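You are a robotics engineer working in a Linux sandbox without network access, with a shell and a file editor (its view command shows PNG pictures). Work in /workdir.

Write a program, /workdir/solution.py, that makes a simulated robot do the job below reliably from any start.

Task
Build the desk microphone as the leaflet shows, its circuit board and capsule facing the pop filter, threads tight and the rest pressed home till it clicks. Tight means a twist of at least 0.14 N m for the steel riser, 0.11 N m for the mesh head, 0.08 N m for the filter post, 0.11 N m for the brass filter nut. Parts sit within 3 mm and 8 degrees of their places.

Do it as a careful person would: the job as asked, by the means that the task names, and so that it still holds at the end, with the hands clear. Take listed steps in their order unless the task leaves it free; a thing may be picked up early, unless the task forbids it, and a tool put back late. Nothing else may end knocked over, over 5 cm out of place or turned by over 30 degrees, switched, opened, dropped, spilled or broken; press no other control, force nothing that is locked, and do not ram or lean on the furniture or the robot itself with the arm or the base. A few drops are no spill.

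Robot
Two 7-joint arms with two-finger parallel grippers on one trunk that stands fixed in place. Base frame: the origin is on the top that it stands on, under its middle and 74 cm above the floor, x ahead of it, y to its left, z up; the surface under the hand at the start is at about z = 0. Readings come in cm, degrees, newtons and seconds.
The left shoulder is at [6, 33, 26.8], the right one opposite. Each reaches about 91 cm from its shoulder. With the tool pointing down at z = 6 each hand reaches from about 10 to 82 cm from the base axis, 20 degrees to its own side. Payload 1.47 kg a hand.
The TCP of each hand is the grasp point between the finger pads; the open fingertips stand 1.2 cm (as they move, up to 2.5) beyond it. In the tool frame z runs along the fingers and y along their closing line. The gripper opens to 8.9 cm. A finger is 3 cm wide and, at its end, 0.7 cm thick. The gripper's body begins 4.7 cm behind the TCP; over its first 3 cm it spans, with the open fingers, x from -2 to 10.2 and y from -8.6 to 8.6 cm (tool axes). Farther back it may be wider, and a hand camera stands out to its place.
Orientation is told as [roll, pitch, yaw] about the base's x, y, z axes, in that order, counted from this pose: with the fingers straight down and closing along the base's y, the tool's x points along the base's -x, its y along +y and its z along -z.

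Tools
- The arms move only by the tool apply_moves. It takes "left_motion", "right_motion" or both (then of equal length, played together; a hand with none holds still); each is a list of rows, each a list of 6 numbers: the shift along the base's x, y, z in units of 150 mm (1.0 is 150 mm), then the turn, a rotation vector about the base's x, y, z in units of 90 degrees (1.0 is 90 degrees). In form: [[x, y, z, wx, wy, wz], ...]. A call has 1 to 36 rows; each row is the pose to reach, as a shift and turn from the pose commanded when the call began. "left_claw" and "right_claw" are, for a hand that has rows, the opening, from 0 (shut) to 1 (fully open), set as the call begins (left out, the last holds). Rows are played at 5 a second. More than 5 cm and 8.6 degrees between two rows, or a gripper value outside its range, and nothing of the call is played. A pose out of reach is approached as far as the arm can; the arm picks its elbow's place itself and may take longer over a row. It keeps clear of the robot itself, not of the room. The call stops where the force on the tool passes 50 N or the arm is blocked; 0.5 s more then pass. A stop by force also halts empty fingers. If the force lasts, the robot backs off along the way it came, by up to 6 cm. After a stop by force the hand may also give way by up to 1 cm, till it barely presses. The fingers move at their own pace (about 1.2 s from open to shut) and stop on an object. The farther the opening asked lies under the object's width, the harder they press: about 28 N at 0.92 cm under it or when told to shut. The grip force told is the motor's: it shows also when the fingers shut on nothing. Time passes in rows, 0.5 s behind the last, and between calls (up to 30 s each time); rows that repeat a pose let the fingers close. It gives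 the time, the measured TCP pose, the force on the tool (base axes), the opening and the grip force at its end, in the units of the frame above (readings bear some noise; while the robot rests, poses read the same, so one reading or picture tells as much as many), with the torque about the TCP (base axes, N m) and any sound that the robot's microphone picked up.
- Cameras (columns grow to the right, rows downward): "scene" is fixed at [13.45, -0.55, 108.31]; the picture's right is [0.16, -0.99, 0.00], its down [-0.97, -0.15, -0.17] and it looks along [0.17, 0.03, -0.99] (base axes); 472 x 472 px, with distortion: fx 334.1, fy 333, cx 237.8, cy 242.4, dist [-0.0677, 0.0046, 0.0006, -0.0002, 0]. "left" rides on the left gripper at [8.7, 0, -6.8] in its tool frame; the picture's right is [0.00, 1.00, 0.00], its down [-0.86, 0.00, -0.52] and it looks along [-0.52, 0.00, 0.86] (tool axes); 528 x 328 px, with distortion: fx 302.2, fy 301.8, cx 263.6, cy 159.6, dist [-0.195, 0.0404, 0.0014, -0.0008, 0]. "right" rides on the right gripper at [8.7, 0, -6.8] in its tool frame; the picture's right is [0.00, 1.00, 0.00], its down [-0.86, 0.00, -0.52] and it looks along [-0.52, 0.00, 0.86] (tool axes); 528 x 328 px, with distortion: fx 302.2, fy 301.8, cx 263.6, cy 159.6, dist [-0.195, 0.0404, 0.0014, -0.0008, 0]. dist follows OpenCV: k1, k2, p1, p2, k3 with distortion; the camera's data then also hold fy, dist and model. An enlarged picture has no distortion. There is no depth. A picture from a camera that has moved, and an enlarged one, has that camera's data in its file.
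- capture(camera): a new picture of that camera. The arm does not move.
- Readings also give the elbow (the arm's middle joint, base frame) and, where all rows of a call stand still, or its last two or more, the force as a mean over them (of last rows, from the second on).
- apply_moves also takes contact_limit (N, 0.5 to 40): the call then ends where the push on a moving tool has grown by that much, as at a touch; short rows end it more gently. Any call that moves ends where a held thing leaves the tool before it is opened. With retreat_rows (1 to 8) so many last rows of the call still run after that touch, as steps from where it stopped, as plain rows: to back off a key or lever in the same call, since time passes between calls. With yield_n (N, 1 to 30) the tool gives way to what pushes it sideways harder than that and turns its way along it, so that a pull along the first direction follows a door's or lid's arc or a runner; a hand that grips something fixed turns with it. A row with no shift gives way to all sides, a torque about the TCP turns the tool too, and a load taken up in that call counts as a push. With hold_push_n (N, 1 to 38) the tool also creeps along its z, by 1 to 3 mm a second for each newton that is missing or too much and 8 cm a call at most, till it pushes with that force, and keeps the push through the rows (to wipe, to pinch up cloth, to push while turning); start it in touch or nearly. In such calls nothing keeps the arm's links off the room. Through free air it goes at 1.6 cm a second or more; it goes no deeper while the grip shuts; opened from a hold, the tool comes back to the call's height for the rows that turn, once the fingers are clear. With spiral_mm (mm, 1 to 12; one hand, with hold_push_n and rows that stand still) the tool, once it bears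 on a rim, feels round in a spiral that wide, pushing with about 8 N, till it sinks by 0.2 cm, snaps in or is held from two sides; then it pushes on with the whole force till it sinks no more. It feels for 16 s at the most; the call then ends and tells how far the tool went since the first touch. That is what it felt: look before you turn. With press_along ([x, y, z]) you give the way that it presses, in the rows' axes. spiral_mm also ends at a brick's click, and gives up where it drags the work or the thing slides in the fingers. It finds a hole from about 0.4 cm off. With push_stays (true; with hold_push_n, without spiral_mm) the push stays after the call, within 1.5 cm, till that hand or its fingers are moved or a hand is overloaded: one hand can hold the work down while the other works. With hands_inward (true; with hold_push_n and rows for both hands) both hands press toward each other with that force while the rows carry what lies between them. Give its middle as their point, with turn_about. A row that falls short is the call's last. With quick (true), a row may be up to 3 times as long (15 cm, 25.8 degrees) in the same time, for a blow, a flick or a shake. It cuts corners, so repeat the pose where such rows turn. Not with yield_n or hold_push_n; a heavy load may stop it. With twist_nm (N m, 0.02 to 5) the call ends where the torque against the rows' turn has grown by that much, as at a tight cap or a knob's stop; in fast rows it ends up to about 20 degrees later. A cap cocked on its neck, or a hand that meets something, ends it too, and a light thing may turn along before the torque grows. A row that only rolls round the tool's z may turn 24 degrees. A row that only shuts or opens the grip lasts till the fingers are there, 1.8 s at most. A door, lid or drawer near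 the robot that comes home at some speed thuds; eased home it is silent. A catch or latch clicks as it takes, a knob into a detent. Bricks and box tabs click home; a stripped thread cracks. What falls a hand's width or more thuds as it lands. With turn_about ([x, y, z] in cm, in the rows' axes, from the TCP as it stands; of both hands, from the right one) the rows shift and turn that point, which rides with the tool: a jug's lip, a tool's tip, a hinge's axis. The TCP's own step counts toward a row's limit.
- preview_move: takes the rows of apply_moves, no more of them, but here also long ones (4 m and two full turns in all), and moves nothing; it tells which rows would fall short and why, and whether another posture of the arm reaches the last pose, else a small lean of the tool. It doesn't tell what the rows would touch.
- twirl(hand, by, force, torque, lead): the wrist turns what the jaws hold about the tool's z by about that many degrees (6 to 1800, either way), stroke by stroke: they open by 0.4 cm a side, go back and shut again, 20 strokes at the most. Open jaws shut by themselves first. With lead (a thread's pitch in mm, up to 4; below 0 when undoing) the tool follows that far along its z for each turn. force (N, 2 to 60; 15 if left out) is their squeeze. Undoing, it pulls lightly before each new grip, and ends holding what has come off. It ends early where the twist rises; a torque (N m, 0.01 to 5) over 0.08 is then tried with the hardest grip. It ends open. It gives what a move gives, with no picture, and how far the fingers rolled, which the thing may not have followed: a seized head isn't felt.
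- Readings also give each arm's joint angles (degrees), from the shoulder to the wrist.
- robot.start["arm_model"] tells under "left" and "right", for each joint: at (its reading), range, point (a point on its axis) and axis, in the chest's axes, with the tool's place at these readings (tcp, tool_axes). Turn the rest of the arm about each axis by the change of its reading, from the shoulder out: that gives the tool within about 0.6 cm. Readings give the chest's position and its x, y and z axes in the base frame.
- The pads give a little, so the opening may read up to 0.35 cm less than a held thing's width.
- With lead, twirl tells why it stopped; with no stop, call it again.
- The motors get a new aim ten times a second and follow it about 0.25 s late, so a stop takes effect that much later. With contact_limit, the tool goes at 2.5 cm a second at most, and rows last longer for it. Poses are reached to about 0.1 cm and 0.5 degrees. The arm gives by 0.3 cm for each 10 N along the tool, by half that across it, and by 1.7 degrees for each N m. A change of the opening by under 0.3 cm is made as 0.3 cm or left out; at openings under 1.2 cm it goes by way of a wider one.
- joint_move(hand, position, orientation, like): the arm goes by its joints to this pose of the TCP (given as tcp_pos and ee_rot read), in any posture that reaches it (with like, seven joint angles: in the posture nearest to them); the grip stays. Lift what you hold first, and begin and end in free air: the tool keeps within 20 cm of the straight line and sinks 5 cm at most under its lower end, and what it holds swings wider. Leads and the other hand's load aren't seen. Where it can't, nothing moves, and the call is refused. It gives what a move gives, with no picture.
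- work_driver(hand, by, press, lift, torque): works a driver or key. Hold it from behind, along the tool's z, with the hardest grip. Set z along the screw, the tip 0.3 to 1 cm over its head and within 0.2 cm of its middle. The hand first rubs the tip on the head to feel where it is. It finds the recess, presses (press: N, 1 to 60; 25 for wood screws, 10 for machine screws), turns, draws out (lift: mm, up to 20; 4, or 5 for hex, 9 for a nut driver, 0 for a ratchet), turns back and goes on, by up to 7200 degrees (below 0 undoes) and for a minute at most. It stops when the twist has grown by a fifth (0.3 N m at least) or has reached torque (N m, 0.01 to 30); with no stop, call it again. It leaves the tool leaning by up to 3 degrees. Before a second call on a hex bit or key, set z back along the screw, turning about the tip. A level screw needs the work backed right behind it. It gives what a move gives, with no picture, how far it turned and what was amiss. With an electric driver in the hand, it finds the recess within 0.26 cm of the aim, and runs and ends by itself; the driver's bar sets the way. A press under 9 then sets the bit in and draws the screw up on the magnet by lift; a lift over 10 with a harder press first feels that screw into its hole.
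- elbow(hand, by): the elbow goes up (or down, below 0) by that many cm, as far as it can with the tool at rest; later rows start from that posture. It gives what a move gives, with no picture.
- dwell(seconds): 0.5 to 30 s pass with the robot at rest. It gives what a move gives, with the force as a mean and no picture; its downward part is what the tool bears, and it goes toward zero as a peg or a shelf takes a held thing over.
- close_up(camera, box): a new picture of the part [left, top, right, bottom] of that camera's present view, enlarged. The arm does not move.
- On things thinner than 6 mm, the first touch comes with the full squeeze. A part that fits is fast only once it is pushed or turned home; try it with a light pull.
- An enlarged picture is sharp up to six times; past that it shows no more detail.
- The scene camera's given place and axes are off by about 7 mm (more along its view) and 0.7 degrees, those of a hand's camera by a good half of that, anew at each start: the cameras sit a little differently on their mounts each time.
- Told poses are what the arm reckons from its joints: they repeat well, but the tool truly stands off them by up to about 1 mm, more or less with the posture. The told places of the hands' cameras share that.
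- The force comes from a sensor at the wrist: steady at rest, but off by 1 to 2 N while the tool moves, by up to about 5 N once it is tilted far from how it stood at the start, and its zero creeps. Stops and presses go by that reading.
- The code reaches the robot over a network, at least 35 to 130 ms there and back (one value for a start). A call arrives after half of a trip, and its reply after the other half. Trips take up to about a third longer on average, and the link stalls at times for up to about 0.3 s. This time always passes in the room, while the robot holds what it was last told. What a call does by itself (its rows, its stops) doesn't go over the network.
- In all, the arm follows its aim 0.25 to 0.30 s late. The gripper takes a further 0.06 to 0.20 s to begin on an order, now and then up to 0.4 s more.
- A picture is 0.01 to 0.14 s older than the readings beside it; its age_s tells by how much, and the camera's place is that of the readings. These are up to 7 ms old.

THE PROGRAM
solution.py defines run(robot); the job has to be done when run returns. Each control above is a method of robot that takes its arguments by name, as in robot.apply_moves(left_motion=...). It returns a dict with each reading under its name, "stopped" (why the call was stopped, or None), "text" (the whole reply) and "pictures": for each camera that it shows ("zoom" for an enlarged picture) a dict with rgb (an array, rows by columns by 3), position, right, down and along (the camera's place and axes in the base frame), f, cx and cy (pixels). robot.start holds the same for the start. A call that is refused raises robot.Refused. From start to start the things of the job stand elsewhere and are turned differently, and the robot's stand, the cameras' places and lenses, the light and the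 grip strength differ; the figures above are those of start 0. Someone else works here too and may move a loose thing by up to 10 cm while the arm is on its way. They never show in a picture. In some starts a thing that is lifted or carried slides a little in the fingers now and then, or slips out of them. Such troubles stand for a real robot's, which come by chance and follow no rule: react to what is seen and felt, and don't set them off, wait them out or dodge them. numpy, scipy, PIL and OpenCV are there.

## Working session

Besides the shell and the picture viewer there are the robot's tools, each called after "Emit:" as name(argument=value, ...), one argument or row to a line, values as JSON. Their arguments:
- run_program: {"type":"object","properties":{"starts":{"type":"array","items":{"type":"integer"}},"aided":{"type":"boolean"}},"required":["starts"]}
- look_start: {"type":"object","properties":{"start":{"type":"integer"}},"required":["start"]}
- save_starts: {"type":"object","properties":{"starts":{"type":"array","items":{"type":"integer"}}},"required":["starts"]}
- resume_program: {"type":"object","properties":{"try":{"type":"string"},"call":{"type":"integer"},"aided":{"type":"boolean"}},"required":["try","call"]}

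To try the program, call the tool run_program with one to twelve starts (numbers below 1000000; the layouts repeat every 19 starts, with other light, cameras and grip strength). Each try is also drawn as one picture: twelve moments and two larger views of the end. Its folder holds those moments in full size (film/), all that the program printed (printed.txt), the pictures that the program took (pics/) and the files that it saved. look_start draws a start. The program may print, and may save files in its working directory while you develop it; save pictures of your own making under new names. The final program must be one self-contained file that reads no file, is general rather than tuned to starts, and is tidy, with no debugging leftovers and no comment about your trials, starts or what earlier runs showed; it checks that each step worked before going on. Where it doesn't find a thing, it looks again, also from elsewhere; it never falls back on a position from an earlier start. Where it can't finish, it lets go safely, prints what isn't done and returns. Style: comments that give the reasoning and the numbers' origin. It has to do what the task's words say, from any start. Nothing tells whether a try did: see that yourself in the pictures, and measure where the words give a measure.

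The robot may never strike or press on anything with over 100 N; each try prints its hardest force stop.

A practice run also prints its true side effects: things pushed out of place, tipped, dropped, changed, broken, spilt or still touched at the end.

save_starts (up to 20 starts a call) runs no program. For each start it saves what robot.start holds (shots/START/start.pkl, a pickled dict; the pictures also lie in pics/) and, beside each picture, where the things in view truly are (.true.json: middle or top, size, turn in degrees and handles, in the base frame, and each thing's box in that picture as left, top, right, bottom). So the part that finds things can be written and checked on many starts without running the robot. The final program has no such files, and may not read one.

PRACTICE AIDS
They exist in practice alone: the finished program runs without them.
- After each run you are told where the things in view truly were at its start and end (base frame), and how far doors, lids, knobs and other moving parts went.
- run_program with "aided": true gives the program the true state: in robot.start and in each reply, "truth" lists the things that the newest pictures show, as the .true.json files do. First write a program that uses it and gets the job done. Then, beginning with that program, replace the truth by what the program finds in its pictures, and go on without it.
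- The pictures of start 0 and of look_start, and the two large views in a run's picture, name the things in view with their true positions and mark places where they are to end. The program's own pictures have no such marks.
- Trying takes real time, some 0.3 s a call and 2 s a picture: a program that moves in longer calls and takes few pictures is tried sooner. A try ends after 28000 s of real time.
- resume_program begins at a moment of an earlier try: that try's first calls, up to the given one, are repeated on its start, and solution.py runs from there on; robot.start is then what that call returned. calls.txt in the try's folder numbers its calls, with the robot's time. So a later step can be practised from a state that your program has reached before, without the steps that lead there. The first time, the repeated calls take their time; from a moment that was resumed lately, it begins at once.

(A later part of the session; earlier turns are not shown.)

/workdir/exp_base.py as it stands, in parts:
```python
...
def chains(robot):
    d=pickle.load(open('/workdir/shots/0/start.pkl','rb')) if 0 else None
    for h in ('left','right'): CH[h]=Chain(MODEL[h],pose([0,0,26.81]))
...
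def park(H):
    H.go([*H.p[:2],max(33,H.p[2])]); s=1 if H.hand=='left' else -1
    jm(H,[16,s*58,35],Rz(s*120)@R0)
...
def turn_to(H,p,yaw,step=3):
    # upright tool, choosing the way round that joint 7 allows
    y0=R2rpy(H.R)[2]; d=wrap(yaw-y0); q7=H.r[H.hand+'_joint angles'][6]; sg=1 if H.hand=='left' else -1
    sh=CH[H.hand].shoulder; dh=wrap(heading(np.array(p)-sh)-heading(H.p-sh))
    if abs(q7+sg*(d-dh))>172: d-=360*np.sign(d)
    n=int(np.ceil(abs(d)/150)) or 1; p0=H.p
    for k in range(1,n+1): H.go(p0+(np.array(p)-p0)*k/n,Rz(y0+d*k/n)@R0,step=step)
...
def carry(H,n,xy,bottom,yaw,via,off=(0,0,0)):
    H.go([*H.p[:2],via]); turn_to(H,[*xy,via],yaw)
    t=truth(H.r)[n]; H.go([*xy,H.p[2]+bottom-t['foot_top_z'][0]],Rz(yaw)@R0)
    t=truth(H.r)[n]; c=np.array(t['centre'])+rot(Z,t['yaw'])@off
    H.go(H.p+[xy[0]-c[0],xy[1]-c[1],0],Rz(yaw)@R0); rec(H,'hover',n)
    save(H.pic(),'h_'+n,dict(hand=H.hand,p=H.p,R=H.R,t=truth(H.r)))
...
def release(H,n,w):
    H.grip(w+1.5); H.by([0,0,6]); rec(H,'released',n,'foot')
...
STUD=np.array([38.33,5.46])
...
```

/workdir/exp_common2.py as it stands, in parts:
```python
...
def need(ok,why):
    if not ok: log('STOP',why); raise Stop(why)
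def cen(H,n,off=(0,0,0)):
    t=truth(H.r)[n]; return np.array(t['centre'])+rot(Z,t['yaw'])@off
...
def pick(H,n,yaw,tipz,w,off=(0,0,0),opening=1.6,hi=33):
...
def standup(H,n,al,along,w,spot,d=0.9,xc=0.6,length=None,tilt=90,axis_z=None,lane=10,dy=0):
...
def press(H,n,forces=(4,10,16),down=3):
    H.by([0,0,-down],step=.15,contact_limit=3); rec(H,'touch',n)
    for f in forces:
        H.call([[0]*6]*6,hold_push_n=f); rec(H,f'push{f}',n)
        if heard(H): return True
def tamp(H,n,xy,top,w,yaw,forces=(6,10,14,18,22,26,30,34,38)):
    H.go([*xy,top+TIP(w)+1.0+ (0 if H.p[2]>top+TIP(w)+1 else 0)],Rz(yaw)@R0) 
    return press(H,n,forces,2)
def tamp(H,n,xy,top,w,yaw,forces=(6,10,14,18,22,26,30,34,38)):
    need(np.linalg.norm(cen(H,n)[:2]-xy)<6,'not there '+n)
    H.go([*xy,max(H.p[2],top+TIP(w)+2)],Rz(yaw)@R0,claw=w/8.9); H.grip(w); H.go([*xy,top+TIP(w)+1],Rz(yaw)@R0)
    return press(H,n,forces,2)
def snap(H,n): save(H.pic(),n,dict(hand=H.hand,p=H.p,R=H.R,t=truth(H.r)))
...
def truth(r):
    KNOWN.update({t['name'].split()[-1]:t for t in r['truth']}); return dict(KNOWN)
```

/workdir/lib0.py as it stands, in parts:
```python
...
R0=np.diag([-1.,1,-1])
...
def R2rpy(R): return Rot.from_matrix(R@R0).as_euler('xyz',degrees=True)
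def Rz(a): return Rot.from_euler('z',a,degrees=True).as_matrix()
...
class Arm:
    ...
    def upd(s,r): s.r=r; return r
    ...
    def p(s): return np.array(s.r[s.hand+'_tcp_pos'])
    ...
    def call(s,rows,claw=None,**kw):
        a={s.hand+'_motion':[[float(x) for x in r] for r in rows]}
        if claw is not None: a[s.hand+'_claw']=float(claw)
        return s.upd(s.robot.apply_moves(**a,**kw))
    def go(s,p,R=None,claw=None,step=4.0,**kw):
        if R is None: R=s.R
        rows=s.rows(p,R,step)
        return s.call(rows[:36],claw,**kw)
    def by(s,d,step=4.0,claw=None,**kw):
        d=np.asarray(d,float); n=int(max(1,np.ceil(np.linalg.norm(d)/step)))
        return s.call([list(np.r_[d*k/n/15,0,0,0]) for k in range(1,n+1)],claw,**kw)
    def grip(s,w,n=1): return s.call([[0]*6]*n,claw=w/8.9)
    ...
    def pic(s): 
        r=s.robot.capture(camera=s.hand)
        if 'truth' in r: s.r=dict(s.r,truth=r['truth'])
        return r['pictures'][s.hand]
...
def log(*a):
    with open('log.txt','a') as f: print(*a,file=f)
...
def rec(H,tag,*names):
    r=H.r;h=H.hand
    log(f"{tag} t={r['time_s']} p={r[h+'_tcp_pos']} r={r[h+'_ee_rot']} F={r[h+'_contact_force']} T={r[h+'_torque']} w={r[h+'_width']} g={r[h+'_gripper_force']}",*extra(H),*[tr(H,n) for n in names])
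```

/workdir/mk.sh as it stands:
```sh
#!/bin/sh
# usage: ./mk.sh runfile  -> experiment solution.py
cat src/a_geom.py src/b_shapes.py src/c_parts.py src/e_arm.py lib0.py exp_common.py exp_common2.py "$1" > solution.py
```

```bash
cd /workdir && d=$(ls -d runs/* | tail -n 1); echo $d; cut -c1-400 $d/log.txt; tail -n 2 $d/calls.txt
```

```text
runs/020_start0
0 0 45 z 2.77 F [-1.5 -0.3  7. ] tool pt [-1.6  0.8  2.3] 
0 0 55 z 2.63 F [-0.9 -0.5  6.9] tool pt [-1.5  0.5  2.4] 
0 0 65 z 2.41 F [-0.2 -0.2  6.7] tool pt [-1.3 -0.4  3. ] 
0 0 75 z 3.15 F [-2.1  0.2  5.3] tool pt [-5.6  1.6 -8.4] 
0 0 85 z 4.76 F [-2.   0.1  5.6] tool pt [-5.6  0.1 -8.4] 
0 30 45 z 2.81 F [-3.   0.1  7. ] tool pt [-2.2  0.8  1.7] 
0 30 55 z 2.66 F [-0.4  0.4  6.3] tool pt [-1.3  0.2  2.9] 
0 30 65 z 2.43 F [-0.8  0.1  6.8] tool pt [-1.6  1.1  1.5] 
0 30 75 z 3.29 F [-1.5  1.4  4.8] tool pt [-6.2  0.6 -8. ] 
0 30 85 z 4.85 F [-1.6  0.9  5. ] tool pt [-5.6  1.5 -7.7] 
0 -30 45 z 2.79 F [-1.1  0.3  6.2] tool pt [-1.1 -0.6  2.7] 
0 -30 55 z 2.66 F [-0.6  0.   6.6] tool pt [-1.4 -0.1  2.8] 
0 -30 65 z 2.44 F [-0.6  0.2  7. ] tool pt [-1.8 -0.9  1.5] 
0 -30 75 z 3.22 F [-1.6  0.8  5.8] tool pt [-5.6 -1.9 -8.5] 
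0 -30 85 z 4.86 F [-1.9  0.8  5.2] tool pt [-5.6 -1.7 -8.9] 
0 60 45 z 2.54 F [-0.9  0.3  6.8] tool pt [-1.4  1.   2. ] 
0 60 55 z 2.39 F [-0.8  0.5  6.5] tool pt [-1.5  1.   1.9] 
0 60 65 z 2.68 F [-2.1  0.   6.4] tool pt [-0.3  5.4 -4. ] 
0 60 75 z 3.61 F [-1.6  0.5  6.6] tool pt [-1.   5.2 -4.3] 
0 60 85 z 4.53 F [-1.9  0.4  7.6] tool pt [-1.5  5.1 -6.2] 
0 -60 45 z 2.57 F [-1.2 -1.7  6.4] tool pt [-1.5 -1.1  1.9] 
0 -60 55 z 2.39 F [-0.6  0.1  7.1] tool pt [-1.4 -1.1  1.8] 
0 -60 65 z 2.67 F [-1.2  0.7  7.3] tool pt [-0.9 -5.  -3.9] 
0 -60 75 z 3.57 F [-1.6  2.8  9.3] tool pt [-0.6 -5.2 -3.9] 
0 -60 85 z 4.45 F [-1.3  1.2  6.5] tool pt [-1.4 -5.  -5.7] 
0 90 45 z 2.08 F [-1.5  0.2  7.2] tool pt [0.6 1.3 1.6] 
0 90 55 z 2.02 F [-0.8  0.6  6. ] tool pt [-0.4  1.4  1.5] 
0 90 65 z 3.02 F [-2.3  0.9  6.7] tool pt [-0.7  5.4 -4.3] 
0 90 75 z 3.97 F [-1.2 -0.2  7. ] tool pt [ 0.3  5.1 -3.5] 
0 90 85 z 4.81 F [-1.5  0.9  6.9] tool pt [-0.6  5.2 -4.2] 
0 -90 45 z 2.09 F [-1.3  0.6  7.1] tool pt [ 0.2 -1.5  1.5] 
0 -90 55 z 1.99 F [-0.8  0.5  7. ] tool pt [ 0.2 -1.6  1.1] 
0 -90 65 z 3.05 F [-1.6  1.   6.5] tool pt [ 0.1 -5.3 -4.1] 
0 -90 75 z 3.98 F [-1.5  0.6  7. ] tool pt [-0.6 -5.3 -4.3] 
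0 -90 85 z 4.82 F [-1.4  0.2  7.4] tool pt [-0.7 -5.2 -4.4] 
0 135 15 z 2.69 F [-1.7  0.4  6.7] tool pt [ 0.7 -0.3  2.7] 
0 135 25 z 2.78 F [-1.7  0.7  6.6] tool pt [1.6 0.8 2.3] 
0 135 35 z 2.78 F [-1.3  0.2  7.3] tool pt [1.8 0.6 2.2] 
0 135 50 z 2.64 F [0.6 1.  6.1] tool pt [1.1 0.7 2.6] 
0 180 15 z 2.73 F [-2.2  0.8  6.6] tool pt [ 1.5 -0.5  2.4] 
0 180 25 z 2.84 F [-2.1  0.7  6.4] tool pt [ 1.8 -0.8  2.3] 
0 180 35 z 2.86 F [-0.9  0.9  7. ] tool pt [1.1 1.  2.7] 
0 180 50 z 3.15 F [-2.2  1.3  5.2] tool pt [10.   0.5 -6.8] 
5 90 45 z 3.79 F [ 1.3 -0.4  3.5] tool pt [-1.   2.8  2.6] 
5 90 55 z 4.01 F [ 0.2 -0.6  3.1] tool pt [1.8 4.9 0. ] 
5 90 65 z 4.55 F [-2.   0.5  7.2] tool pt [-0.2  7.4 -4.9] 
5 90 75 z 5.75 F [0.5 0.6 6.3] tool pt [-0.5  7.3 -4.9] 
5 90 85 z 6.81 F [0.2 0.9 5.8] tool pt [-0.7  7.5 -6. ] 
461 1027.0 s apply_moves
462 1027.8 s apply_moves
```

```bash
cd /workdir
cat > r.py <<'EOF'
def run(robot):
    chains(robot); L=Arm(robot,'left'); A=Arm(robot,'right')
    try:
        A.by([0,0,16]); A.go(A.p,Rz(-18)@R0); A.pic(); rec(A,'now','deck','capsule')
        standup(A,'capsule',33,2.45,2.74,(26,-35),d=.16,xc=.66,tilt=99,axis_z=1.037)
        need(truth(A.r)['capsule']['tilt']<5,'capsule up')
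        pick(A,'capsule',lambda y:y+90,1.3,0.92); carry(A,'capsule',STUD,17.2,-82,30)
        ok=press(A,'capsule',(4,8,12,16,20)); release(A,'capsule',1)
        if not ok:
            ok=tamp(A,'capsule',STUD,truth(A.r)['capsule']['foot_top_z'][1],0,-82); A.by([0,0,6]); rec(A,'after','capsule')
        need(ok,'capsule')
        pick(A,'ring',-100,0.1,4.2); carry(A,'ring',STUD,20.2,-20,30); A.by([0,0,-4],step=.2,contact_limit=3); rec(A,'in','ring')
        ok=press(A,'ring',(4,8,12,16,20)); release(A,'ring',4.2)
        if not ok:
            ok=tamp(A,'ring',STUD,truth(A.r)['ring']['foot_top_z'][1],3.55,-20,(6,14,22,30)); A.by([0,0,8]); rec(A,'after','ring')
        standup(A,'head',30,3.06,4.06,(26,-35),d=.92,xc=0)
        need(truth(A.r)['head']['tilt']<5,'head up')
        pick(A,'head',-20,2.5,4.06); carry(A,'head',STUD,20.2,-20,33); A.by([0,0,-4],step=.2,contact_limit=3); rec(A,'in','head')
        press(A,'head',(4,8))
        for k in range(8):
            A.upd(robot.twirl(hand='right',by=180,force=15,torque=0.16,lead=1.0)); rec(A,'twirl','head','foot','mount','frame')
            if A.r['stopped']: break
    except Stop: pass
EOF
./mk.sh r.py
cat > lastlog.sh <<'EOF'
#!/bin/sh
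cd /workdir; d=$(ls -d runs/* | tail -n 1); echo $d; sed 's/stopped in row [0-9]* ([a-z]* hand): the force on the tool changed by as muc*/CONTACT/' $d/log.txt | cut -c1-${1:-300}; tail -n 1 $d/calls.txt; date
EOF
chmod +x lastlog.sh
```

```text
(no output)
```

Emit:
resume_program(
  try="018_start0",
  call=249,
  aided=true,
)

```text
start 0: the program ran to its end; ended at 548 s after 10 calls; force stops 0; side effects: dm filter is still touched; picture: runs/021_start0/film.png
truly, at the start (base frame, cm): cast microphone foot middle [40.1, 6.7, 1.4], turned 8.0 degrees; circuit board middle [22.9, 11.4, 2.0], turned -117.0 degrees; blue body sleeve middle [34.0, 32.1, 2.5], turned -63.0 degrees; red trim ring middle [11.4, -12.9, 0.3], turned 95.0 degrees; pop filter middle [39.6, -26.0, 3.9], turned 148.0 degrees; steel riser middle [20.9, 6.2, 1.1], turned 6.0 degrees; shock mount middle [35.5, 41.6, 1.3], turned 99.0 degrees; microphone frame middle [18.6, -2.4, 2.0], turned 58.0 degrees; copper capsule deck middle [27.2, -18.5, 1.4], turned -92.0 degrees; gold capsule middle [52.7, -20.6, 0.7], turned -24.0 degrees; mesh head middle [49.5, -9.1, 2.1], turned 176.0 degrees; filter post middle [57.5, -6.2, 7.2], turned -81.0 degrees; brass filter nut middle [35.0, -5.5, 0.7], turned -67.0 degrees; leaflet middle [65.6, 23.6, 13.3], turned -84.0 degrees; solder station heat knob middle [63.0, -49.1, 2.8], turned to 0.0 degrees (shut 0.0, open 270.0)
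truly, at the end (base frame, cm): cast microphone foot middle [40.1, 6.7, 1.4], turned 8.0 degrees; blue body sleeve middle [38.3, 5.5, 11.8], turned -62.0 degrees; red trim ring middle [11.4, -12.9, 0.3], turned 95.0 degrees; pop filter middle [39.6, -26.0, 3.9], turned 148.0 degrees; steel riser middle [38.4, 5.4, 4.1], turned -72.0 degrees; shock mount middle [38.4, 5.4, 6.9], turned 97.0 degrees; microphone frame middle [38.4, 5.4, 10.6], turned 8.0 degrees; copper capsule deck middle [38.4, 5.4, 15.3], turned -91.0 degrees; gold capsule middle [45.6, -20.2, 0.7], turned -139.0 degrees; mesh head middle [49.5, -9.1, 2.1], turned 176.0 degrees; filter post middle [57.5, -6.2, 7.2], turned -81.0 degrees; brass filter nut middle [35.0, -5.5, 0.7], turned -67.0 degrees; solder station heat knob middle [63.0, -49.1, 2.8], turned to 0.0 degrees (shut 0.0, open 270.0); solder station middle [70.2, -55.2, 6.8], turned -100.0 degrees
truly, parts that move: solder station heat knob turns from 0 (shut) to 270 (open) degrees: 0 at the start, 0 to 0 on the way, 0 at the end
```

```bash
cd /workdir && ./lastlog.sh 420
```

```text
runs/021_start0
now t=535.1 p=[28.19, -35.5, 28.41] r=[0.0, 0.4, -18.2] F=[0.1, -0.2, 0.2] T=[0.03, 0.01, 0.03] w=0.0 g=22.8 ([38.4, 5.4, 15.3], -91.0, 0, [13.9, 16.7]) ([45.6, -20.2, 0.7], -139.0, 99, [-0.5, 2.0])
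grip t=548.0 p=[44.66, -20.98, 5.19] r=[0.1, -32.9, 40.9] F=[0.7, 0.2, 0.4] T=[-0.04, 0.07, 0.05] w=0.0 g=22.8 ([45.6, -20.2, 0.7], -139.0, 99, [-0.5, 2.0])
STOP grip capsule
259 548.0 s apply_moves
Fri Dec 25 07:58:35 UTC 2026
```

```bash
cd /workdir && python3 - <<'EOF'
s=open('r.py').read()
s=s.replace("""        standup(A,'capsule',33,2.45,2.74,(26,-35)""","""        pick(A,'capsule',-139,0.12,2.74,off=(0.55,0,0)); A.by([0,0,10]); turn_to(A,[24,-16,A.p[2]],-60); A.by([0,0,-9.5]); A.by([0,0,-1],step=.1,contact_limit=2); A.grip(4.3); A.by([0,0,8]); A.pic(); rec(A,'moved','capsule')
        standup(A,'capsule',33,2.45,2.74,(26,-35)""")
open('r.py','w').write(s)
EOF
./mk.sh r.py
```

```text
(no output)
```

Emit:
resume_program(
  try="018_start0",
  call=249,
  aided=true,
)

```text
start 0: the program ran to its end; ended at 880 s after 135 calls; force stops 0; side effects: none; picture: runs/022_start0/film.png
truly, at the start (base frame, cm): cast microphone foot middle [40.1, 6.7, 1.4], turned 8.0 degrees; circuit board middle [22.9, 11.4, 2.0], turned -117.0 degrees; blue body sleeve middle [34.0, 32.1, 2.5], turned -63.0 degrees; red trim ring middle [11.4, -12.9, 0.3], turned 95.0 degrees; pop filter middle [39.6, -26.0, 3.9], turned 148.0 degrees; steel riser middle [20.9, 6.2, 1.1], turned 6.0 degrees; shock mount middle [35.5, 41.6, 1.3], turned 99.0 degrees; microphone frame middle [18.6, -2.4, 2.0], turned 58.0 degrees; copper capsule deck middle [27.2, -18.5, 1.4], turned -92.0 degrees; gold capsule middle [52.7, -20.6, 0.7], turned -24.0 degrees; mesh head middle [49.5, -9.1, 2.1], turned 176.0 degrees; filter post middle [57.5, -6.2, 7.2], turned -81.0 degrees; brass filter nut middle [35.0, -5.5, 0.7], turned -67.0 degrees; leaflet middle [65.6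, 23.6, 13.3], turned -84.0 degrees; solder station heat knob middle [63.0, -49.1, 2.8], turned to 0.0 degrees (shut 0.0, open 270.0)
truly, at the end (base frame, cm): cast microphone foot middle [40.1, 6.7, 1.4], turned 8.0 degrees; blue body sleeve middle [38.3, 5.5, 11.8], turned -59.0 degrees; red trim ring middle [38.3, 5.4, 14.9], turned -176.0 degrees; steel riser middle [38.3, 5.4, 4.1], turned -70.0 degrees; shock mount middle [38.3, 5.4, 6.9], turned 98.0 degrees; microphone frame middle [38.3, 5.4, 10.6], turned 9.0 degrees; copper capsule deck middle [38.3, 5.4, 15.3], turned -90.0 degrees; mesh head middle [38.3, 5.4, 17.9], turned -9.0 degrees; filter post middle [57.5, -6.2, 7.2], turned -81.0 degrees; brass filter nut middle [35.0, -5.5, 0.7], turned -67.0 degrees; leaflet middle [65.6, 23.6, 13.3], turned -84.0 degrees
truly, parts that move: solder station heat knob turns from 0 (shut) to 270 (open) degrees: 0 at the start, 0 to 0 on the way, 0 at the end
```

```bash
cd /workdir && ./lastlog.sh 420
```

```text
runs/022_start0
now t=535.1 p=[28.19, -35.5, 28.41] r=[0.0, 0.4, -18.2] F=[0.1, -0.2, 0.2] T=[0.03, 0.01, 0.03] w=0.0 g=22.8 ([38.4, 5.4, 15.3], -91.0, 0, [13.9, 16.7]) ([45.6, -20.2, 0.7], -139.0, 99, [-0.5, 2.0])
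grip t=545.6 p=[45.2, -20.55, 2.57] r=[0.1, 0.2, -139.0] F=[-0.2, -0.5, 0.5] T=[0.09, -0.03, 0.03] w=2.72 g=27.5 ([45.5, -20.2, 0.7], -138.0, 99, [-0.5, 2.0])
moved t=555.3 p=[24.01, -16.02, 10.55] r=[-0.2, -0.1, -60.1] F=[-0.2, -0.4, -0.1] T=[0.06, -0.04, 0.03] w=4.28 g=0.1 ([23.7, -15.6, 0.7], -61.0, 99, [-0.5, 2.0])
grip t=567.2 p=[24.28, -16.68, 2.96] r=[0.0, -33.0, 119.1] F=[-0.5, -0.3, 0.6] T=[0.0, -0.09, 0.0] w=2.72 g=28.1 ([23.6, -15.6, 0.7], -62.0, 99, [-0.5, 2.0])
lifted t=568.6 p=[24.28, -16.72, 16.98] r=[-0.1, -32.9, 119.1] F=[0.0, -0.5, -0.5] T=[0.09, -0.03, 0.0] w=2.72 g=27.6 ([23.6, -15.7, 14.8], -62.0, 99, [13.5, 16.0])
above t=578.3 p=[28.23, -35.59, 3.79] r=[0.3, 66.0, -14.9] F=[-1.0, -0.7, 0.1] T=[0.04, -0.14, -0.09] w=2.72 g=27.8 ([26.0, -34.9, 2.9], -15.0, 11, [0.8, 5.0])
set t=581.0 p=[28.29, -35.56, 2.94] r=[0.2, 66.0, -15.0] F=[-0.7, -0.6, 1.0] T=[0.03, -0.11, -0.07] w=2.72 g=27.8 CONTACT ([26.0, -34.8, 2.1], -15.0, 11, [-0.1, 4.2])
stood t=584.4 p=[32.65, -36.77, 18.47] r=[0.1, 65.8, -15.1] F=[-0.8, -0.7, -0.3] T=[0.07, -0.04, -0.1] w=4.32 g=0.0 ([26.1, -34.5, 1.9], -16.0, 0, [0.0, 3.8])
grip t=597.5 p=[26.08, -34.47, 3.8] r=[0.0, 0.2, 74.1] F=[0.0, 0.0, -0.1] T=[0.02, -0.02, 0.03] w=0.92 g=27.5 ([26.1, -34.5, 1.9], -16.0, 0, [0.0, 3.8])
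hover t=608.5 p=[38.43, 5.56, 20.98] r=[0.2, -0.2, -81.9] F=[0.0, 0.2, -0.3] T=[-0.01, -0.03, 0.03] w=0.88 g=28.1 ([38.5, 5.5, 19.1], -172.0, 0, [17.2, 21.0])
touch t=610.7 p=[38.36, 5.55, 20.23] r=[0.1, -0.2, -81.9] F=[-0.5, -0.8, -0.7] T=[-0.02, 0.0, 0.03] w=0.88 g=27.5 CONTACT ([38.4, 5.5, 18.4], -172.0, 0, [16.4, 20.3])
push4 t=612.5 p=[38.35, 5.58, 19.82] r=[0.1, -0.2, -81.9] F=[-0.9, -1.8, 4.4] T=[-0.04, 0.02, 0.03] w=0.88 g=27.7 ([38.4, 5.5, 17.9], -172.0, 0, [16.0, 19.9])
push8 t=614.3 p=[38.36, 5.59, 19.81] r=[0.1, -0.3, -81.9] F=[-1.5, -3.0, 6.8] T=[-0.11, 0.03, 0.03] w=0.88 g=28.1 ([38.4, 5.5, 17.9], -172.0, 0, [16.0, 19.8])
push12 t=616.1 p=[38.36, 5.59, 19.81] r=[0.2, -0.2, -81.8] F=[-2.3, -3.6, 12.1] T=[-0.15, 0.07, 0.03] w=0.88 g=27.5 ([38.4, 5.5, 17.9], -172.0, 0, [16.0, 19.8])
push16 t=618.0 p=[38.36, 5.6, 19.8] r=[0.2, -0.3, -81.8] F=[-2.9, -5.6, 16.0] T=[-0.18, 0.1, 0.02] w=0.88 g=28.5 ([38.4, 5.5, 17.9], -172.0, 0, [16.0, 19.8])
push20 t=619.8 p=[38.37, 5.6, 19.79] r=[0.2, -0.3, -81.8] F=[-3.5, -7.1, 20.1] T=[-0.23, 0.13, 0.02] w=0.88 g=27.1 ([38.4, 5.6, 17.9], -172.0, 0, [16.0, 19.8])
released t=622.9 p=[38.42, 5.52, 24.82] r=[0.2, -0.2, -81.9] F=[0.2, 0.1, -0.2] T=[-0.01, 0.01, 0.02] w=2.48 g=0.0 ([38.4, 5.5, 17.9], -172.0, 0, [16.0, 19.9]) ([40.1, 6.7, 1.4], 8.0, 0, [0.0, 2.7])
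touch t=628.6 p=[38.35, 5.5, 22.3] r=[0.0, 0.0, -82.0] F=[0.0, 0.0, 0.6] T=[-0.01, -0.01, 0.02] w=0.0 g=22.5 CONTACT ([38.4, 5.5, 17.9], -172.0, 1, [16.0, 19.9])
push6 t=630.4 p=[38.38, 5.52, 22.28] r=[0.1, 0.1, -82.0] F=[-0.8, -0.5, 5.9] T=[-0.02, -0.01, 0.02] w=0.0 g=22.2 ([38.4, 5.5, 17.9], -172.0, 1, [16.0, 19.9])
push10 t=632.2 p=[38.38, 5.67, 22.24] r=[0.1, 0.2, -81.9] F=[-0.9, -0.6, 9.3] T=[-0.04, 0.01, 0.02] w=0.0 g=21.8 ([38.4, 5.6, 17.9], -173.0, 3, [15.9, 19.9])
push14 t=634.0 p=[38.37, 5.69, 22.21] r=[0.3, 0.3, -82.0] F=[-0.6, -0.5, 13.8] T=[-0.04, -0.03, 0.02] w=0.0 g=22.4 ([38.4, 5.6, 17.9], -173.0, 4, [15.9, 19.9])
push18 t=635.9 p=[38.36, 5.65, 22.15] r=[0.3, 0.3, -82.0] F=[-2.0, -3.1, 18.1] T=[-0.08, 0.04, 0.01] w=0.0 g=21.9 heard: snap ([38.4, 5.6, 17.8], -174.0, 3, [15.8, 19.8])
after t=636.9 p=[38.32, 5.41, 27.12] r=[0.0, 0.1, -82.0] F=[-0.1, 0.0, -0.4] T=[0.0, -0.03, 0.02] w=0.0 g=23.4 ([38.4, 5.4, 17.8], -174.0, 0, [15.9, 19.7])
grip t=646.9 p=[11.41, -12.94, 2.46] r=[-0.2, -0.3, -100.2] F=[-0.1, 0.1, 0.4] T=[0.0, -0.03, 0.03] w=4.16 g=27.1 ([11.4, -12.9, 0.3], 95.0, 0, [0.0, 0.6])
hover t=653.7 p=[38.34, 5.5, 22.66] r=[0.1, 0.0, -20.0] F=[-0.1, 0.1, 0.1] T=[0.0, -0.04, 0.02] w=4.16 g=27.1 ([38.4, 5.5, 20.5], 175.0, 0, [20.2, 20.8])
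in t=658.4 p=[38.31, 5.51, 18.69] r=[0.1, -0.1, -20.0] F=[0.0, 0.2, 0.0] T=[-0.02, -0.03, 0.03] w=4.16 g=26.8 ([38.3, 5.5, 16.5], 175.0, 0, [16.2, 16.8])
touch t=661.5 p=[38.29, 5.48, 17.04] r=[0.1, -0.1, -20.0] F=[-0.2, -0.2, 0.6] T=[-0.02, -0.05, 0.03] w=4.16 g=26.5 CONTACT ([38.3, 5.5, 14.9], 175.0, 0, [14.6, 15.2])
push4 t=663.3 p=[38.32, 5.49, 17.04] r=[0.0, 0.0, -20.0] F=[-0.8, -0.6, 2.8] T=[-0.09, -0.02, 0.03] w=4.16 g=27.1 ([38.3, 5.5, 14.9], 175.0, 0, [14.6, 15.2])
push8 t=665.2 p=[38.35, 5.52, 17.05] r=[-0.1, 0.0, -20.0] F=[-2.3, -1.9, 7.1] T=[-0.19, 0.05, 0.01] w=4.16 g=26.9 ([38.4, 5.5, 14.9], 175.0, 0, [14.6, 15.2])
push12 t=667.0 p=[38.36, 5.54, 17.04] r=[0.0, 0.0, -20.1] F=[-1.7, -2.5, 10.4] T=[-0.21, 0.07, 0.03] w=4.16 g=27.3 ([38.4, 5.5, 14.9], 175.0, 0, [14.6, 15.2])
push16 t=668.8 p=[38.38, 5.54, 17.03] r=[0.2, 0.0, -20.0] F=[-3.6, -4.4, 14.5] T=[-0.18, 0.07, 0.05] w=4.16 g=27.0 ([38.4, 5.6, 14.9], 175.0, 0, [14.6, 15.2])
push20 t=670.6 p=[38.39, 5.54, 16.9] r=[0.0, 0.0, -19.7] F=[-5.7, -6.3, 19.8] T=[-0.24, 0.1, 0.13] w=4.16 g=27.1 ([38.4, 5.6, 14.9], 174.0, 0, [14.6, 15.2])
released t=673.3 p=[38.25, 5.47, 21.98] r=[0.0, -0.1, -19.9] F=[-0.2, 0.0, 0.1] T=[0.0, -0.04, 0.03] w=5.64 g=0.0 ([38.4, 5.5, 14.9], 175.0, 0, [14.6, 15.2]) ([40.1, 6.7, 1.4], 8.0, 0, [0.0, 2.7])
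touch t=678.9 p=[38.4, 5.49, 17.65] r=[-0.3, 0.0, -19.9] F=[-0.4, 0.1, 0.6] T=[-0.02, -0.05, 0.04] w=3.56 g=0.1 CONTACT ([38.4, 5.5, 14.9], 174.0, 0, [14.6, 15.2])
push6 t=680.7 p=[38.4, 5.51, 17.63] r=[-0.2, -0.1, -19.9] F=[-0.9, -1.4, 5.9] T=[-0.07, -0.05, 0.03] w=3.56 g=1.0 ([38.4, 5.5, 14.9], 174.0, 0, [14.6, 15.2])
push14 t=683.1 p=[38.44, 5.46, 17.65] r=[0.0, 0.2, -20.1] F=[-5.1, -4.9, 16.4] T=[-0.19, 0.07, 0.02] w=3.28 g=7.9 ([38.4, 5.5, 14.9], 174.0, 0, [14.6, 15.2])
push22 t=685.8 p=[38.55, 5.63, 17.53] r=[-0.6, 0.3, -19.9] F=[-3.9, -3.7, 24.4] T=[-0.62, 0.31, 0.0] w=3.72 g=16.6 ([38.4, 5.5, 15.1], 175.0, 6, [14.5, 15.6])
push30 t=687.6 p=[38.55, 5.66, 17.52] r=[-0.8, 0.0, -20.0] F=[-5.0, -5.6, 29.0] T=[-0.75, 0.39, -0.02] w=3.72 g=16.8 ([38.4, 5.5, 15.0], 175.0, 5, [14.5, 15.6])
after t=688.6 p=[38.38, 5.44, 23.9] r=[0.0, 0.2, -20.2] F=[0.0, 0.1, -0.1] T=[-0.01, -0.02, 0.03] w=3.6 g=0.0 stopped in row 2 (right hand): the held thing left the tool; the comma ([38.3, 5.4, 14.9], -177.0, 0, [14.6, 15.2])
grip t=698.5 p=[48.46, -8.99, 3.35] r=[-0.1, -29.9, -3.9] F=[0.9, 0.2, 0.2] T=[-0.04, 0.07, 0.01] w=4.08 g=27.8 ([49.5, -9.1, 2.1], 89.0, 90, [0.0, 4.1])
lifted t=700.1 p=[48.41, -8.93, 17.37] r=[-0.1, -29.9, -3.9] F=[0.5, 0.3, -0.6] T=[-0.05, 0.01, 0.0] w=4.08 g=27.5 ([49.4, -9.0, 16.1], 89.0, 90, [14.0, 18.1])
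above t=709.0 p=[27.21, -35.34, 4.76] r=[0.0, 60.3, -15.1] F=[-1.0, -0.3, -0.2] T=[0.02, -0.13, -0.05] w=4.08 g=27.0 ([25.9, -35.0, 3.8], -10.0, 1, [1.0, 6.6])
set t=712.0 p=[27.17, -35.31, 3.79] r=[0.0, 60.3, -15.1] F=[-1.2, -0.4, 0.9] T=[0.01, -0.13, -0.03] w=4.08 g=26.2 CONTACT ([25.9, -34.9, 2.8], -10.0, 1, [0.0, 5.6])
stood t=715.5 p=[31.42, -36.39, 19.76] r=[0.0, 60.0, -15.2] F=[-0.9, -0.1, 0.4] T=[0.0, -0.15, -0.02] w=5.68 g=0.2 ([25.9, -34.9, 2.8], -9.0, 0, [0.0, 5.5])
grip t=727.6 p=[25.93, -34.98, 4.88] r=[0.0, 0.1, -20.3] F=[-0.3, 0.1, 0.4] T=[-0.01, -0.08, 0.03] w=4.0 g=27.5 ([25.9, -35.0, 2.8], -9.0, 0, [0.0, 5.5])
hover t=737.1 p=[38.33, 5.5, 25.07] r=[0.1, 0.1, -19.9] F=[-0.3, 0.0, -0.4] T=[0.01, -0.09, 0.02] w=4.0 g=26.8 ([38.3, 5.5, 23.0], -9.0, 0, [20.2, 25.7])
in t=741.9 p=[38.4, 5.49, 21.03] r=[0.0, 0.1, -19.9] F=[-0.2, -0.1, -0.4] T=[0.01, -0.07, 0.03] w=4.0 g=27.1 ([38.4, 5.5, 18.9], -9.0, 0, [16.2, 21.7])
touch t=743.8 p=[38.36, 5.45, 20.35] r=[-0.2, 0.1, -19.9] F=[-0.6, -0.5, 0.2] T=[-0.03, -0.06, 0.02] w=4.0 g=27.2 CONTACT ([38.3, 5.5, 18.2], -9.0, 0, [15.5, 21.0])
push4 t=745.6 p=[38.37, 5.47, 20.35] r=[-0.2, 0.1, -19.9] F=[-1.7, -1.8, 3.6] T=[-0.09, -0.02, 0.02] w=4.0 g=26.7 ([38.3, 5.5, 18.2], -9.0, 0, [15.5, 21.0])
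push8 t=747.4 p=[38.37, 5.48, 20.34] r=[-0.3, 0.1, -20.0] F=[-2.8, -3.0, 7.3] T=[-0.18, 0.02, 0.01] w=4.0 g=26.9 ([38.4, 5.5, 18.2], -9.0, 0, [15.5, 21.0])
twirl t=755.7 p=[38.31, 5.52, 19.89] r=[0.3, 0.0, 159.7] F=[-0.3, 0.1, -0.1] T=[-0.01, -0.09, 0.02] w=6.04 g=0.1 fingers rolled: 180.0 strokes: 2 ([38.3, 5.4, 18.2], 171.0, 0, [15.4, 20.9]) ([40.1, 6.7, 1.4], 8.0, 0, [0.0, 2.7]) ([38.3, 5.4, 6.9], 97.0, 0, [5.6, 8.1]) ([38.3, 5.4, 10.6], 8.0, 0, [7.3, 13.9])
twirl t=772.5 p=[38.28, 5.48, 19.82] r=[0.2, 0.0, 99.9] F=[-0.4, -0.1, -0.1] T=[0.02, -0.1, 0.02] w=5.96 g=0.1 fingers rolled: 180.0 strokes: 2 ([38.3, 5.4, 18.1], -8.0, 0, [15.4, 20.9]) ([40.1, 6.7, 1.4], 8.0, 0, [0.0, 2.7]) ([38.3, 5.4, 6.9], 97.0, 0, [5.6, 8.1]) ([38.3, 5.4, 10.6], 8.0, 0, [7.3, 13.9])
twirl t=797.2 p=[38.27, 5.45, 19.8] r=[0.0, 0.1, 99.5] F=[-0.3, 0.3, -0.3] T=[-0.04, -0.08, 0.02] w=6.08 g=0.0 fingers rolled: 180.0 strokes: 3 ([38.3, 5.4, 18.1], 172.0, 0, [15.3, 20.8]) ([40.1, 6.7, 1.4], 8.0, 0, [0.0, 2.7]) ([38.3, 5.4, 6.9], 97.0, 0, [5.6, 8.1]) ([38.3, 5.4, 10.6], 8.0, 0, [7.3, 13.9])
twirl t=822.0 p=[38.3, 5.45, 19.77] r=[0.2, 0.3, 99.3] F=[-0.6, 0.1, 0.0] T=[0.0, -0.12, 0.02] w=6.08 g=0.0 fingers rolled: 180.0 strokes: 3 ([38.3, 5.4, 18.0], -8.0, 0, [15.3, 20.8]) ([40.1, 6.7, 1.4], 8.0, 0, [0.0, 2.7]) ([38.3, 5.4, 6.9], 97.0, 0, [5.6, 8.1]) ([38.3, 5.4, 10.6], 8.0, 0, [7.3, 13.9])
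twirl t=847.0 p=[38.33, 5.38, 19.66] r=[0.4, 0.1, 99.0] F=[-0.3, 0.1, -0.1] T=[0.0, -0.08, 0.01] w=6.08 g=0.1 fingers rolled: 180.0 strokes: 3 ([38.3, 5.4, 18.0], 171.0, 0, [15.2, 20.7]) ([40.1, 6.7, 1.4], 8.0, 0, [0.0, 2.7]) ([38.3, 5.4, 6.9], 97.0, 0, [5.6, 8.1]) ([38.3, 5.4, 10.6], 8.0, 0, [7.3, 13.9])
twirl t=880.4 p=[38.33, 5.39, 19.61] r=[0.4, -0.2, 98.7] F=[-0.2, 0.2, -0.1] T=[-0.02, -0.05, 0.02] w=6.08 g=0.1 fingers rolled: 142.0 strokes: 4 stopped: the twist at the wrist rose to the torque asked for ([38.3, 5.4, 17.9], -9.0, 0, [15.2, 20.7]) ([40.1, 6.7, 1.4], 8.0, 0, [0.0, 2.7]) ([38.3, 5.4, 6.9], 98.0, 0, [5.6, 8.1]) ([38.3, 5.4, 10.6], 9.0, 0, [7.3, 13.9])
384 880.4 s twirl
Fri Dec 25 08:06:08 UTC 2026
```

```bash
cd /workdir
cat >> exp_common2.py <<'EOF'
POST=np.array([45.27,12.11])
def roll(H,by,step=24,**kw):
    n=int(np.ceil(abs(by)/step)); return H.call([[0,0,0,0,0,by*k/n/90] for k in range(1,n+1)],**kw)
def screw(H,n,w,stroke,tw,names,N=10,push=3,step=12):
    for k in range(N):
        y0=R2rpy(H.R)[2]; roll(H,-stroke,step,hold_push_n=push,twist_nm=tw); rec(H,'stroke',n,*names)
        if H.r['stopped']: return True
        H.grip(w+1.0); roll(H,stroke); H.grip(0)
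EOF
cat > r.py <<'EOF'
def run(robot):
    chains(robot); L=Arm(robot,'left'); A=Arm(robot,'right')
    try:
        A.by([0,0,8]); A.pic(); rec(A,'now','head'); need(abs(truth(A.r)['head']['centre'][2]-17.9)<.1,'diverged')
        pick(A,'post',-30,9.9,1.3); A.by([0,0,5]); A.go([*POST,A.p[2]],Rz(-30)@R0,step=3); A.by([0,0,-1.8]); c=cen(A,'post'); A.go(A.p+[*(POST-c[:2]),0]); rec(A,'hover','post'); snap(A,'h_post')
        press(A,'post',(4,))
        screw(A,'post',1.3,180,0.05,('foot',))
        for k in range(8):
            roll(A,-4,2,hold_push_n=3); rec(A,'creep','post','foot')
        release(A,'post',1.3)
        pick(A,'filter',lambda y:y-90,0.12,2.18,off=(0,3.93,0)); carry(A,'filter',POST,16.5,-82,30,off=(0,3.93,0))
        ok=press(A,'filter',(4,8,12,16),4); release(A,'filter',2.2); A.by([0,0,4]); snap(A,'h_filter2'); rec(A,'free','filter')
    except Stop: pass
EOF
./mk.sh r.py
```

```text
(no output)
```

Emit:
resume_program(
  try="022_start0",
  call=384,
  aided=true,
)

```text
start 0: the program ran to its end; ended at 873 s after 2 calls; force stops 1, the hardest at 52 N; side effects: none; picture: runs/023_start0/film.png
truly, at the start (base frame, cm): cast microphone foot middle [40.1, 6.7, 1.4], turned 8.0 degrees; circuit board middle [22.9, 11.4, 2.0], turned -117.0 degrees; blue body sleeve middle [34.0, 32.1, 2.5], turned -63.0 degrees; red trim ring middle [11.4, -12.9, 0.3], turned 95.0 degrees; pop filter middle [39.6, -26.0, 3.9], turned 148.0 degrees; steel riser middle [20.9, 6.2, 1.1], turned 6.0 degrees; shock mount middle [35.5, 41.6, 1.3], turned 99.0 degrees; microphone frame middle [18.6, -2.4, 2.0], turned 58.0 degrees; copper capsule deck middle [27.2, -18.5, 1.4], turned -92.0 degrees; gold capsule middle [52.7, -20.6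, 0.7], turned -24.0 degrees; mesh head middle [49.5, -9.1, 2.1], turned 176.0 degrees; filter post middle [57.5, -6.2, 7.2], turned -81.0 degrees; brass filter nut middle [35.0, -5.5, 0.7], turned -67.0 degrees; leaflet middle [65.6, 23.6, 13.3], turned -84.0 degrees; solder station heat knob middle [63.0, -49.1, 2.8], turned to 0.0 degrees (shut 0.0, open 270.0)
truly, at the end (base frame, cm): cast microphone foot middle [40.1, 6.7, 1.4], turned 8.0 degrees; blue body sleeve middle [38.4, 5.5, 11.8], turned -61.0 degrees; red trim ring middle [38.4, 5.5, 14.9], turned 173.0 degrees; pop filter middle [40.9, -24.2, 3.9], turned 148.0 degrees; shock mount middle [38.3, 5.5, 6.9], turned 97.0 degrees; microphone frame middle [38.3, 5.5, 10.6], turned 8.0 degrees; copper capsule deck middle [38.3, 5.5, 15.3], turned -91.0 degrees; gold capsule middle [30.0, -40.0, 0.7], turned 136.0 degrees; mesh head middle [47.7, -9.4, 2.8], turned 128.0 degrees; filter post middle [57.5, -6.2, 7.2], turned -81.0 degrees; brass filter nut middle [35.0, -5.5, 0.7], turned -67.0 degrees; leaflet middle [65.6, 23.6, 13.3], turned -84.0 degrees
truly, parts that move: solder station heat knob turns from 0 (shut) to 270 (open) degrees: 0 at the start, 0 to 0 on the way, 0 at the end
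```

```bash
cd /workdir && ./lastlog.sh 320
```

```text
runs/023_start0
now t=873.1 p=[38.28, 5.49, 26.68] r=[0.9, -0.6, -146.0] F=[-0.5, -0.3, -0.3] T=[0.06, -0.09, 0.01] w=1.28 g=0.1 ([47.7, -9.4, 2.8], 128.0, 180, [0.0, 5.5])
STOP diverged
386 873.1 s capture
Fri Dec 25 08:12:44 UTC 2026
```

```bash
cd /workdir && python3 - <<'EOF'
s=open('r.py').read()
s=s.replace("""A.by([0,0,8]); A.pic(); rec(A,'now','head'); need(abs(truth(A.r)['head']['centre'][2]-17.9)<.1,'diverged')""","""park(L); A.r=L.r""")
s=s.replace("""    except Stop""","""        pick(A,'nut',-30,0.35,2.08); carry(A,'nut',POST,16.5,-30,26); press(A,'nut',(3,),2); rec(A,'f','filter')
        screw(A,'nut',2.08,180,0.05,('filter','post','foot'),N=14)
        for k in range(8):
            roll(A,-4,2,hold_push_n=3); rec(A,'creep','nut','filter','post','foot')
        release(A,'nut',2.1); snap(A,'h_end')
    except Stop""")
open('r.py','w').write(s)
EOF
./mk.sh r.py
```

```text
(no output)
```

Emit:
run_program(
  starts=[0],
  aided=true,
)

```text
start 0: the program ran to its end; ended at 284 s after 150 calls; force stops 0; side effects: none; picture: runs/024_start0/film.png
truly, at the start (base frame, cm): cast microphone foot middle [40.1, 6.7, 1.4], turned 8.0 degrees; circuit board middle [22.9, 11.4, 2.0], turned -117.0 degrees; blue body sleeve middle [34.0, 32.1, 2.5], turned -63.0 degrees; red trim ring middle [11.4, -12.9, 0.3], turned 95.0 degrees; pop filter middle [39.6, -26.0, 3.9], turned 148.0 degrees; steel riser middle [20.9, 6.2, 1.1], turned 6.0 degrees; shock mount middle [35.5, 41.6, 1.3], turned 99.0 degrees; microphone frame middle [18.6, -2.4, 2.0], turned 58.0 degrees; copper capsule deck middle [27.2, -18.5, 1.4], turned -92.0 degrees; gold capsule middle [52.7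, -20.6, 0.7], turned -24.0 degrees; mesh head middle [49.5, -9.1, 2.1], turned 176.0 degrees; filter post middle [57.5, -6.2, 7.2], turned -81.0 degrees; brass filter nut middle [35.0, -5.5, 0.7], turned -67.0 degrees; leaflet middle [65.6, 23.6, 13.3], turned -84.0 degrees; solder station heat knob middle [63.0, -49.1, 2.8], turned to 0.0 degrees (shut 0.0, open 270.0)
truly, at the end (base frame, cm): cast microphone foot middle [40.1, 6.7, 1.4], turned 8.0 degrees; circuit board middle [22.9, 11.4, 2.0], turned -117.0 degrees; blue body sleeve middle [34.0, 32.1, 2.5], turned -63.0 degrees; red trim ring middle [11.4, -12.9, 0.3], turned 95.0 degrees; pop filter middle [46.6, 6.1, 6.3], turned 13.0 degrees; steel riser middle [20.9, 6.2, 1.1], turned 6.0 degrees; shock mount middle [35.5, 41.6, 1.3], turned 99.0 degrees; microphone frame middle [18.6, -2.4, 2.0], turned 58.0 degrees; copper capsule deck middle [27.2, -18.5, 1.4], turned -92.0 degrees; gold capsule middle [52.7, -20.6, 0.7], turned -24.0 degrees; mesh head middle [49.5, -9.1, 2.1], turned 176.0 degrees; filter post middle [45.3, 12.1, 8.8], turned -81.0 degrees; brass filter nut middle [51.4, -28.5, 1.0], turned 29.0 degrees; leaflet middle [65.6, 23.6, 13.3], turned -84.0 degrees
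truly, parts that move: solder station heat knob turns from 0 (shut) to 270 (open) degrees: 0 at the start, 0 to 0 on the way, 0 at the end
```

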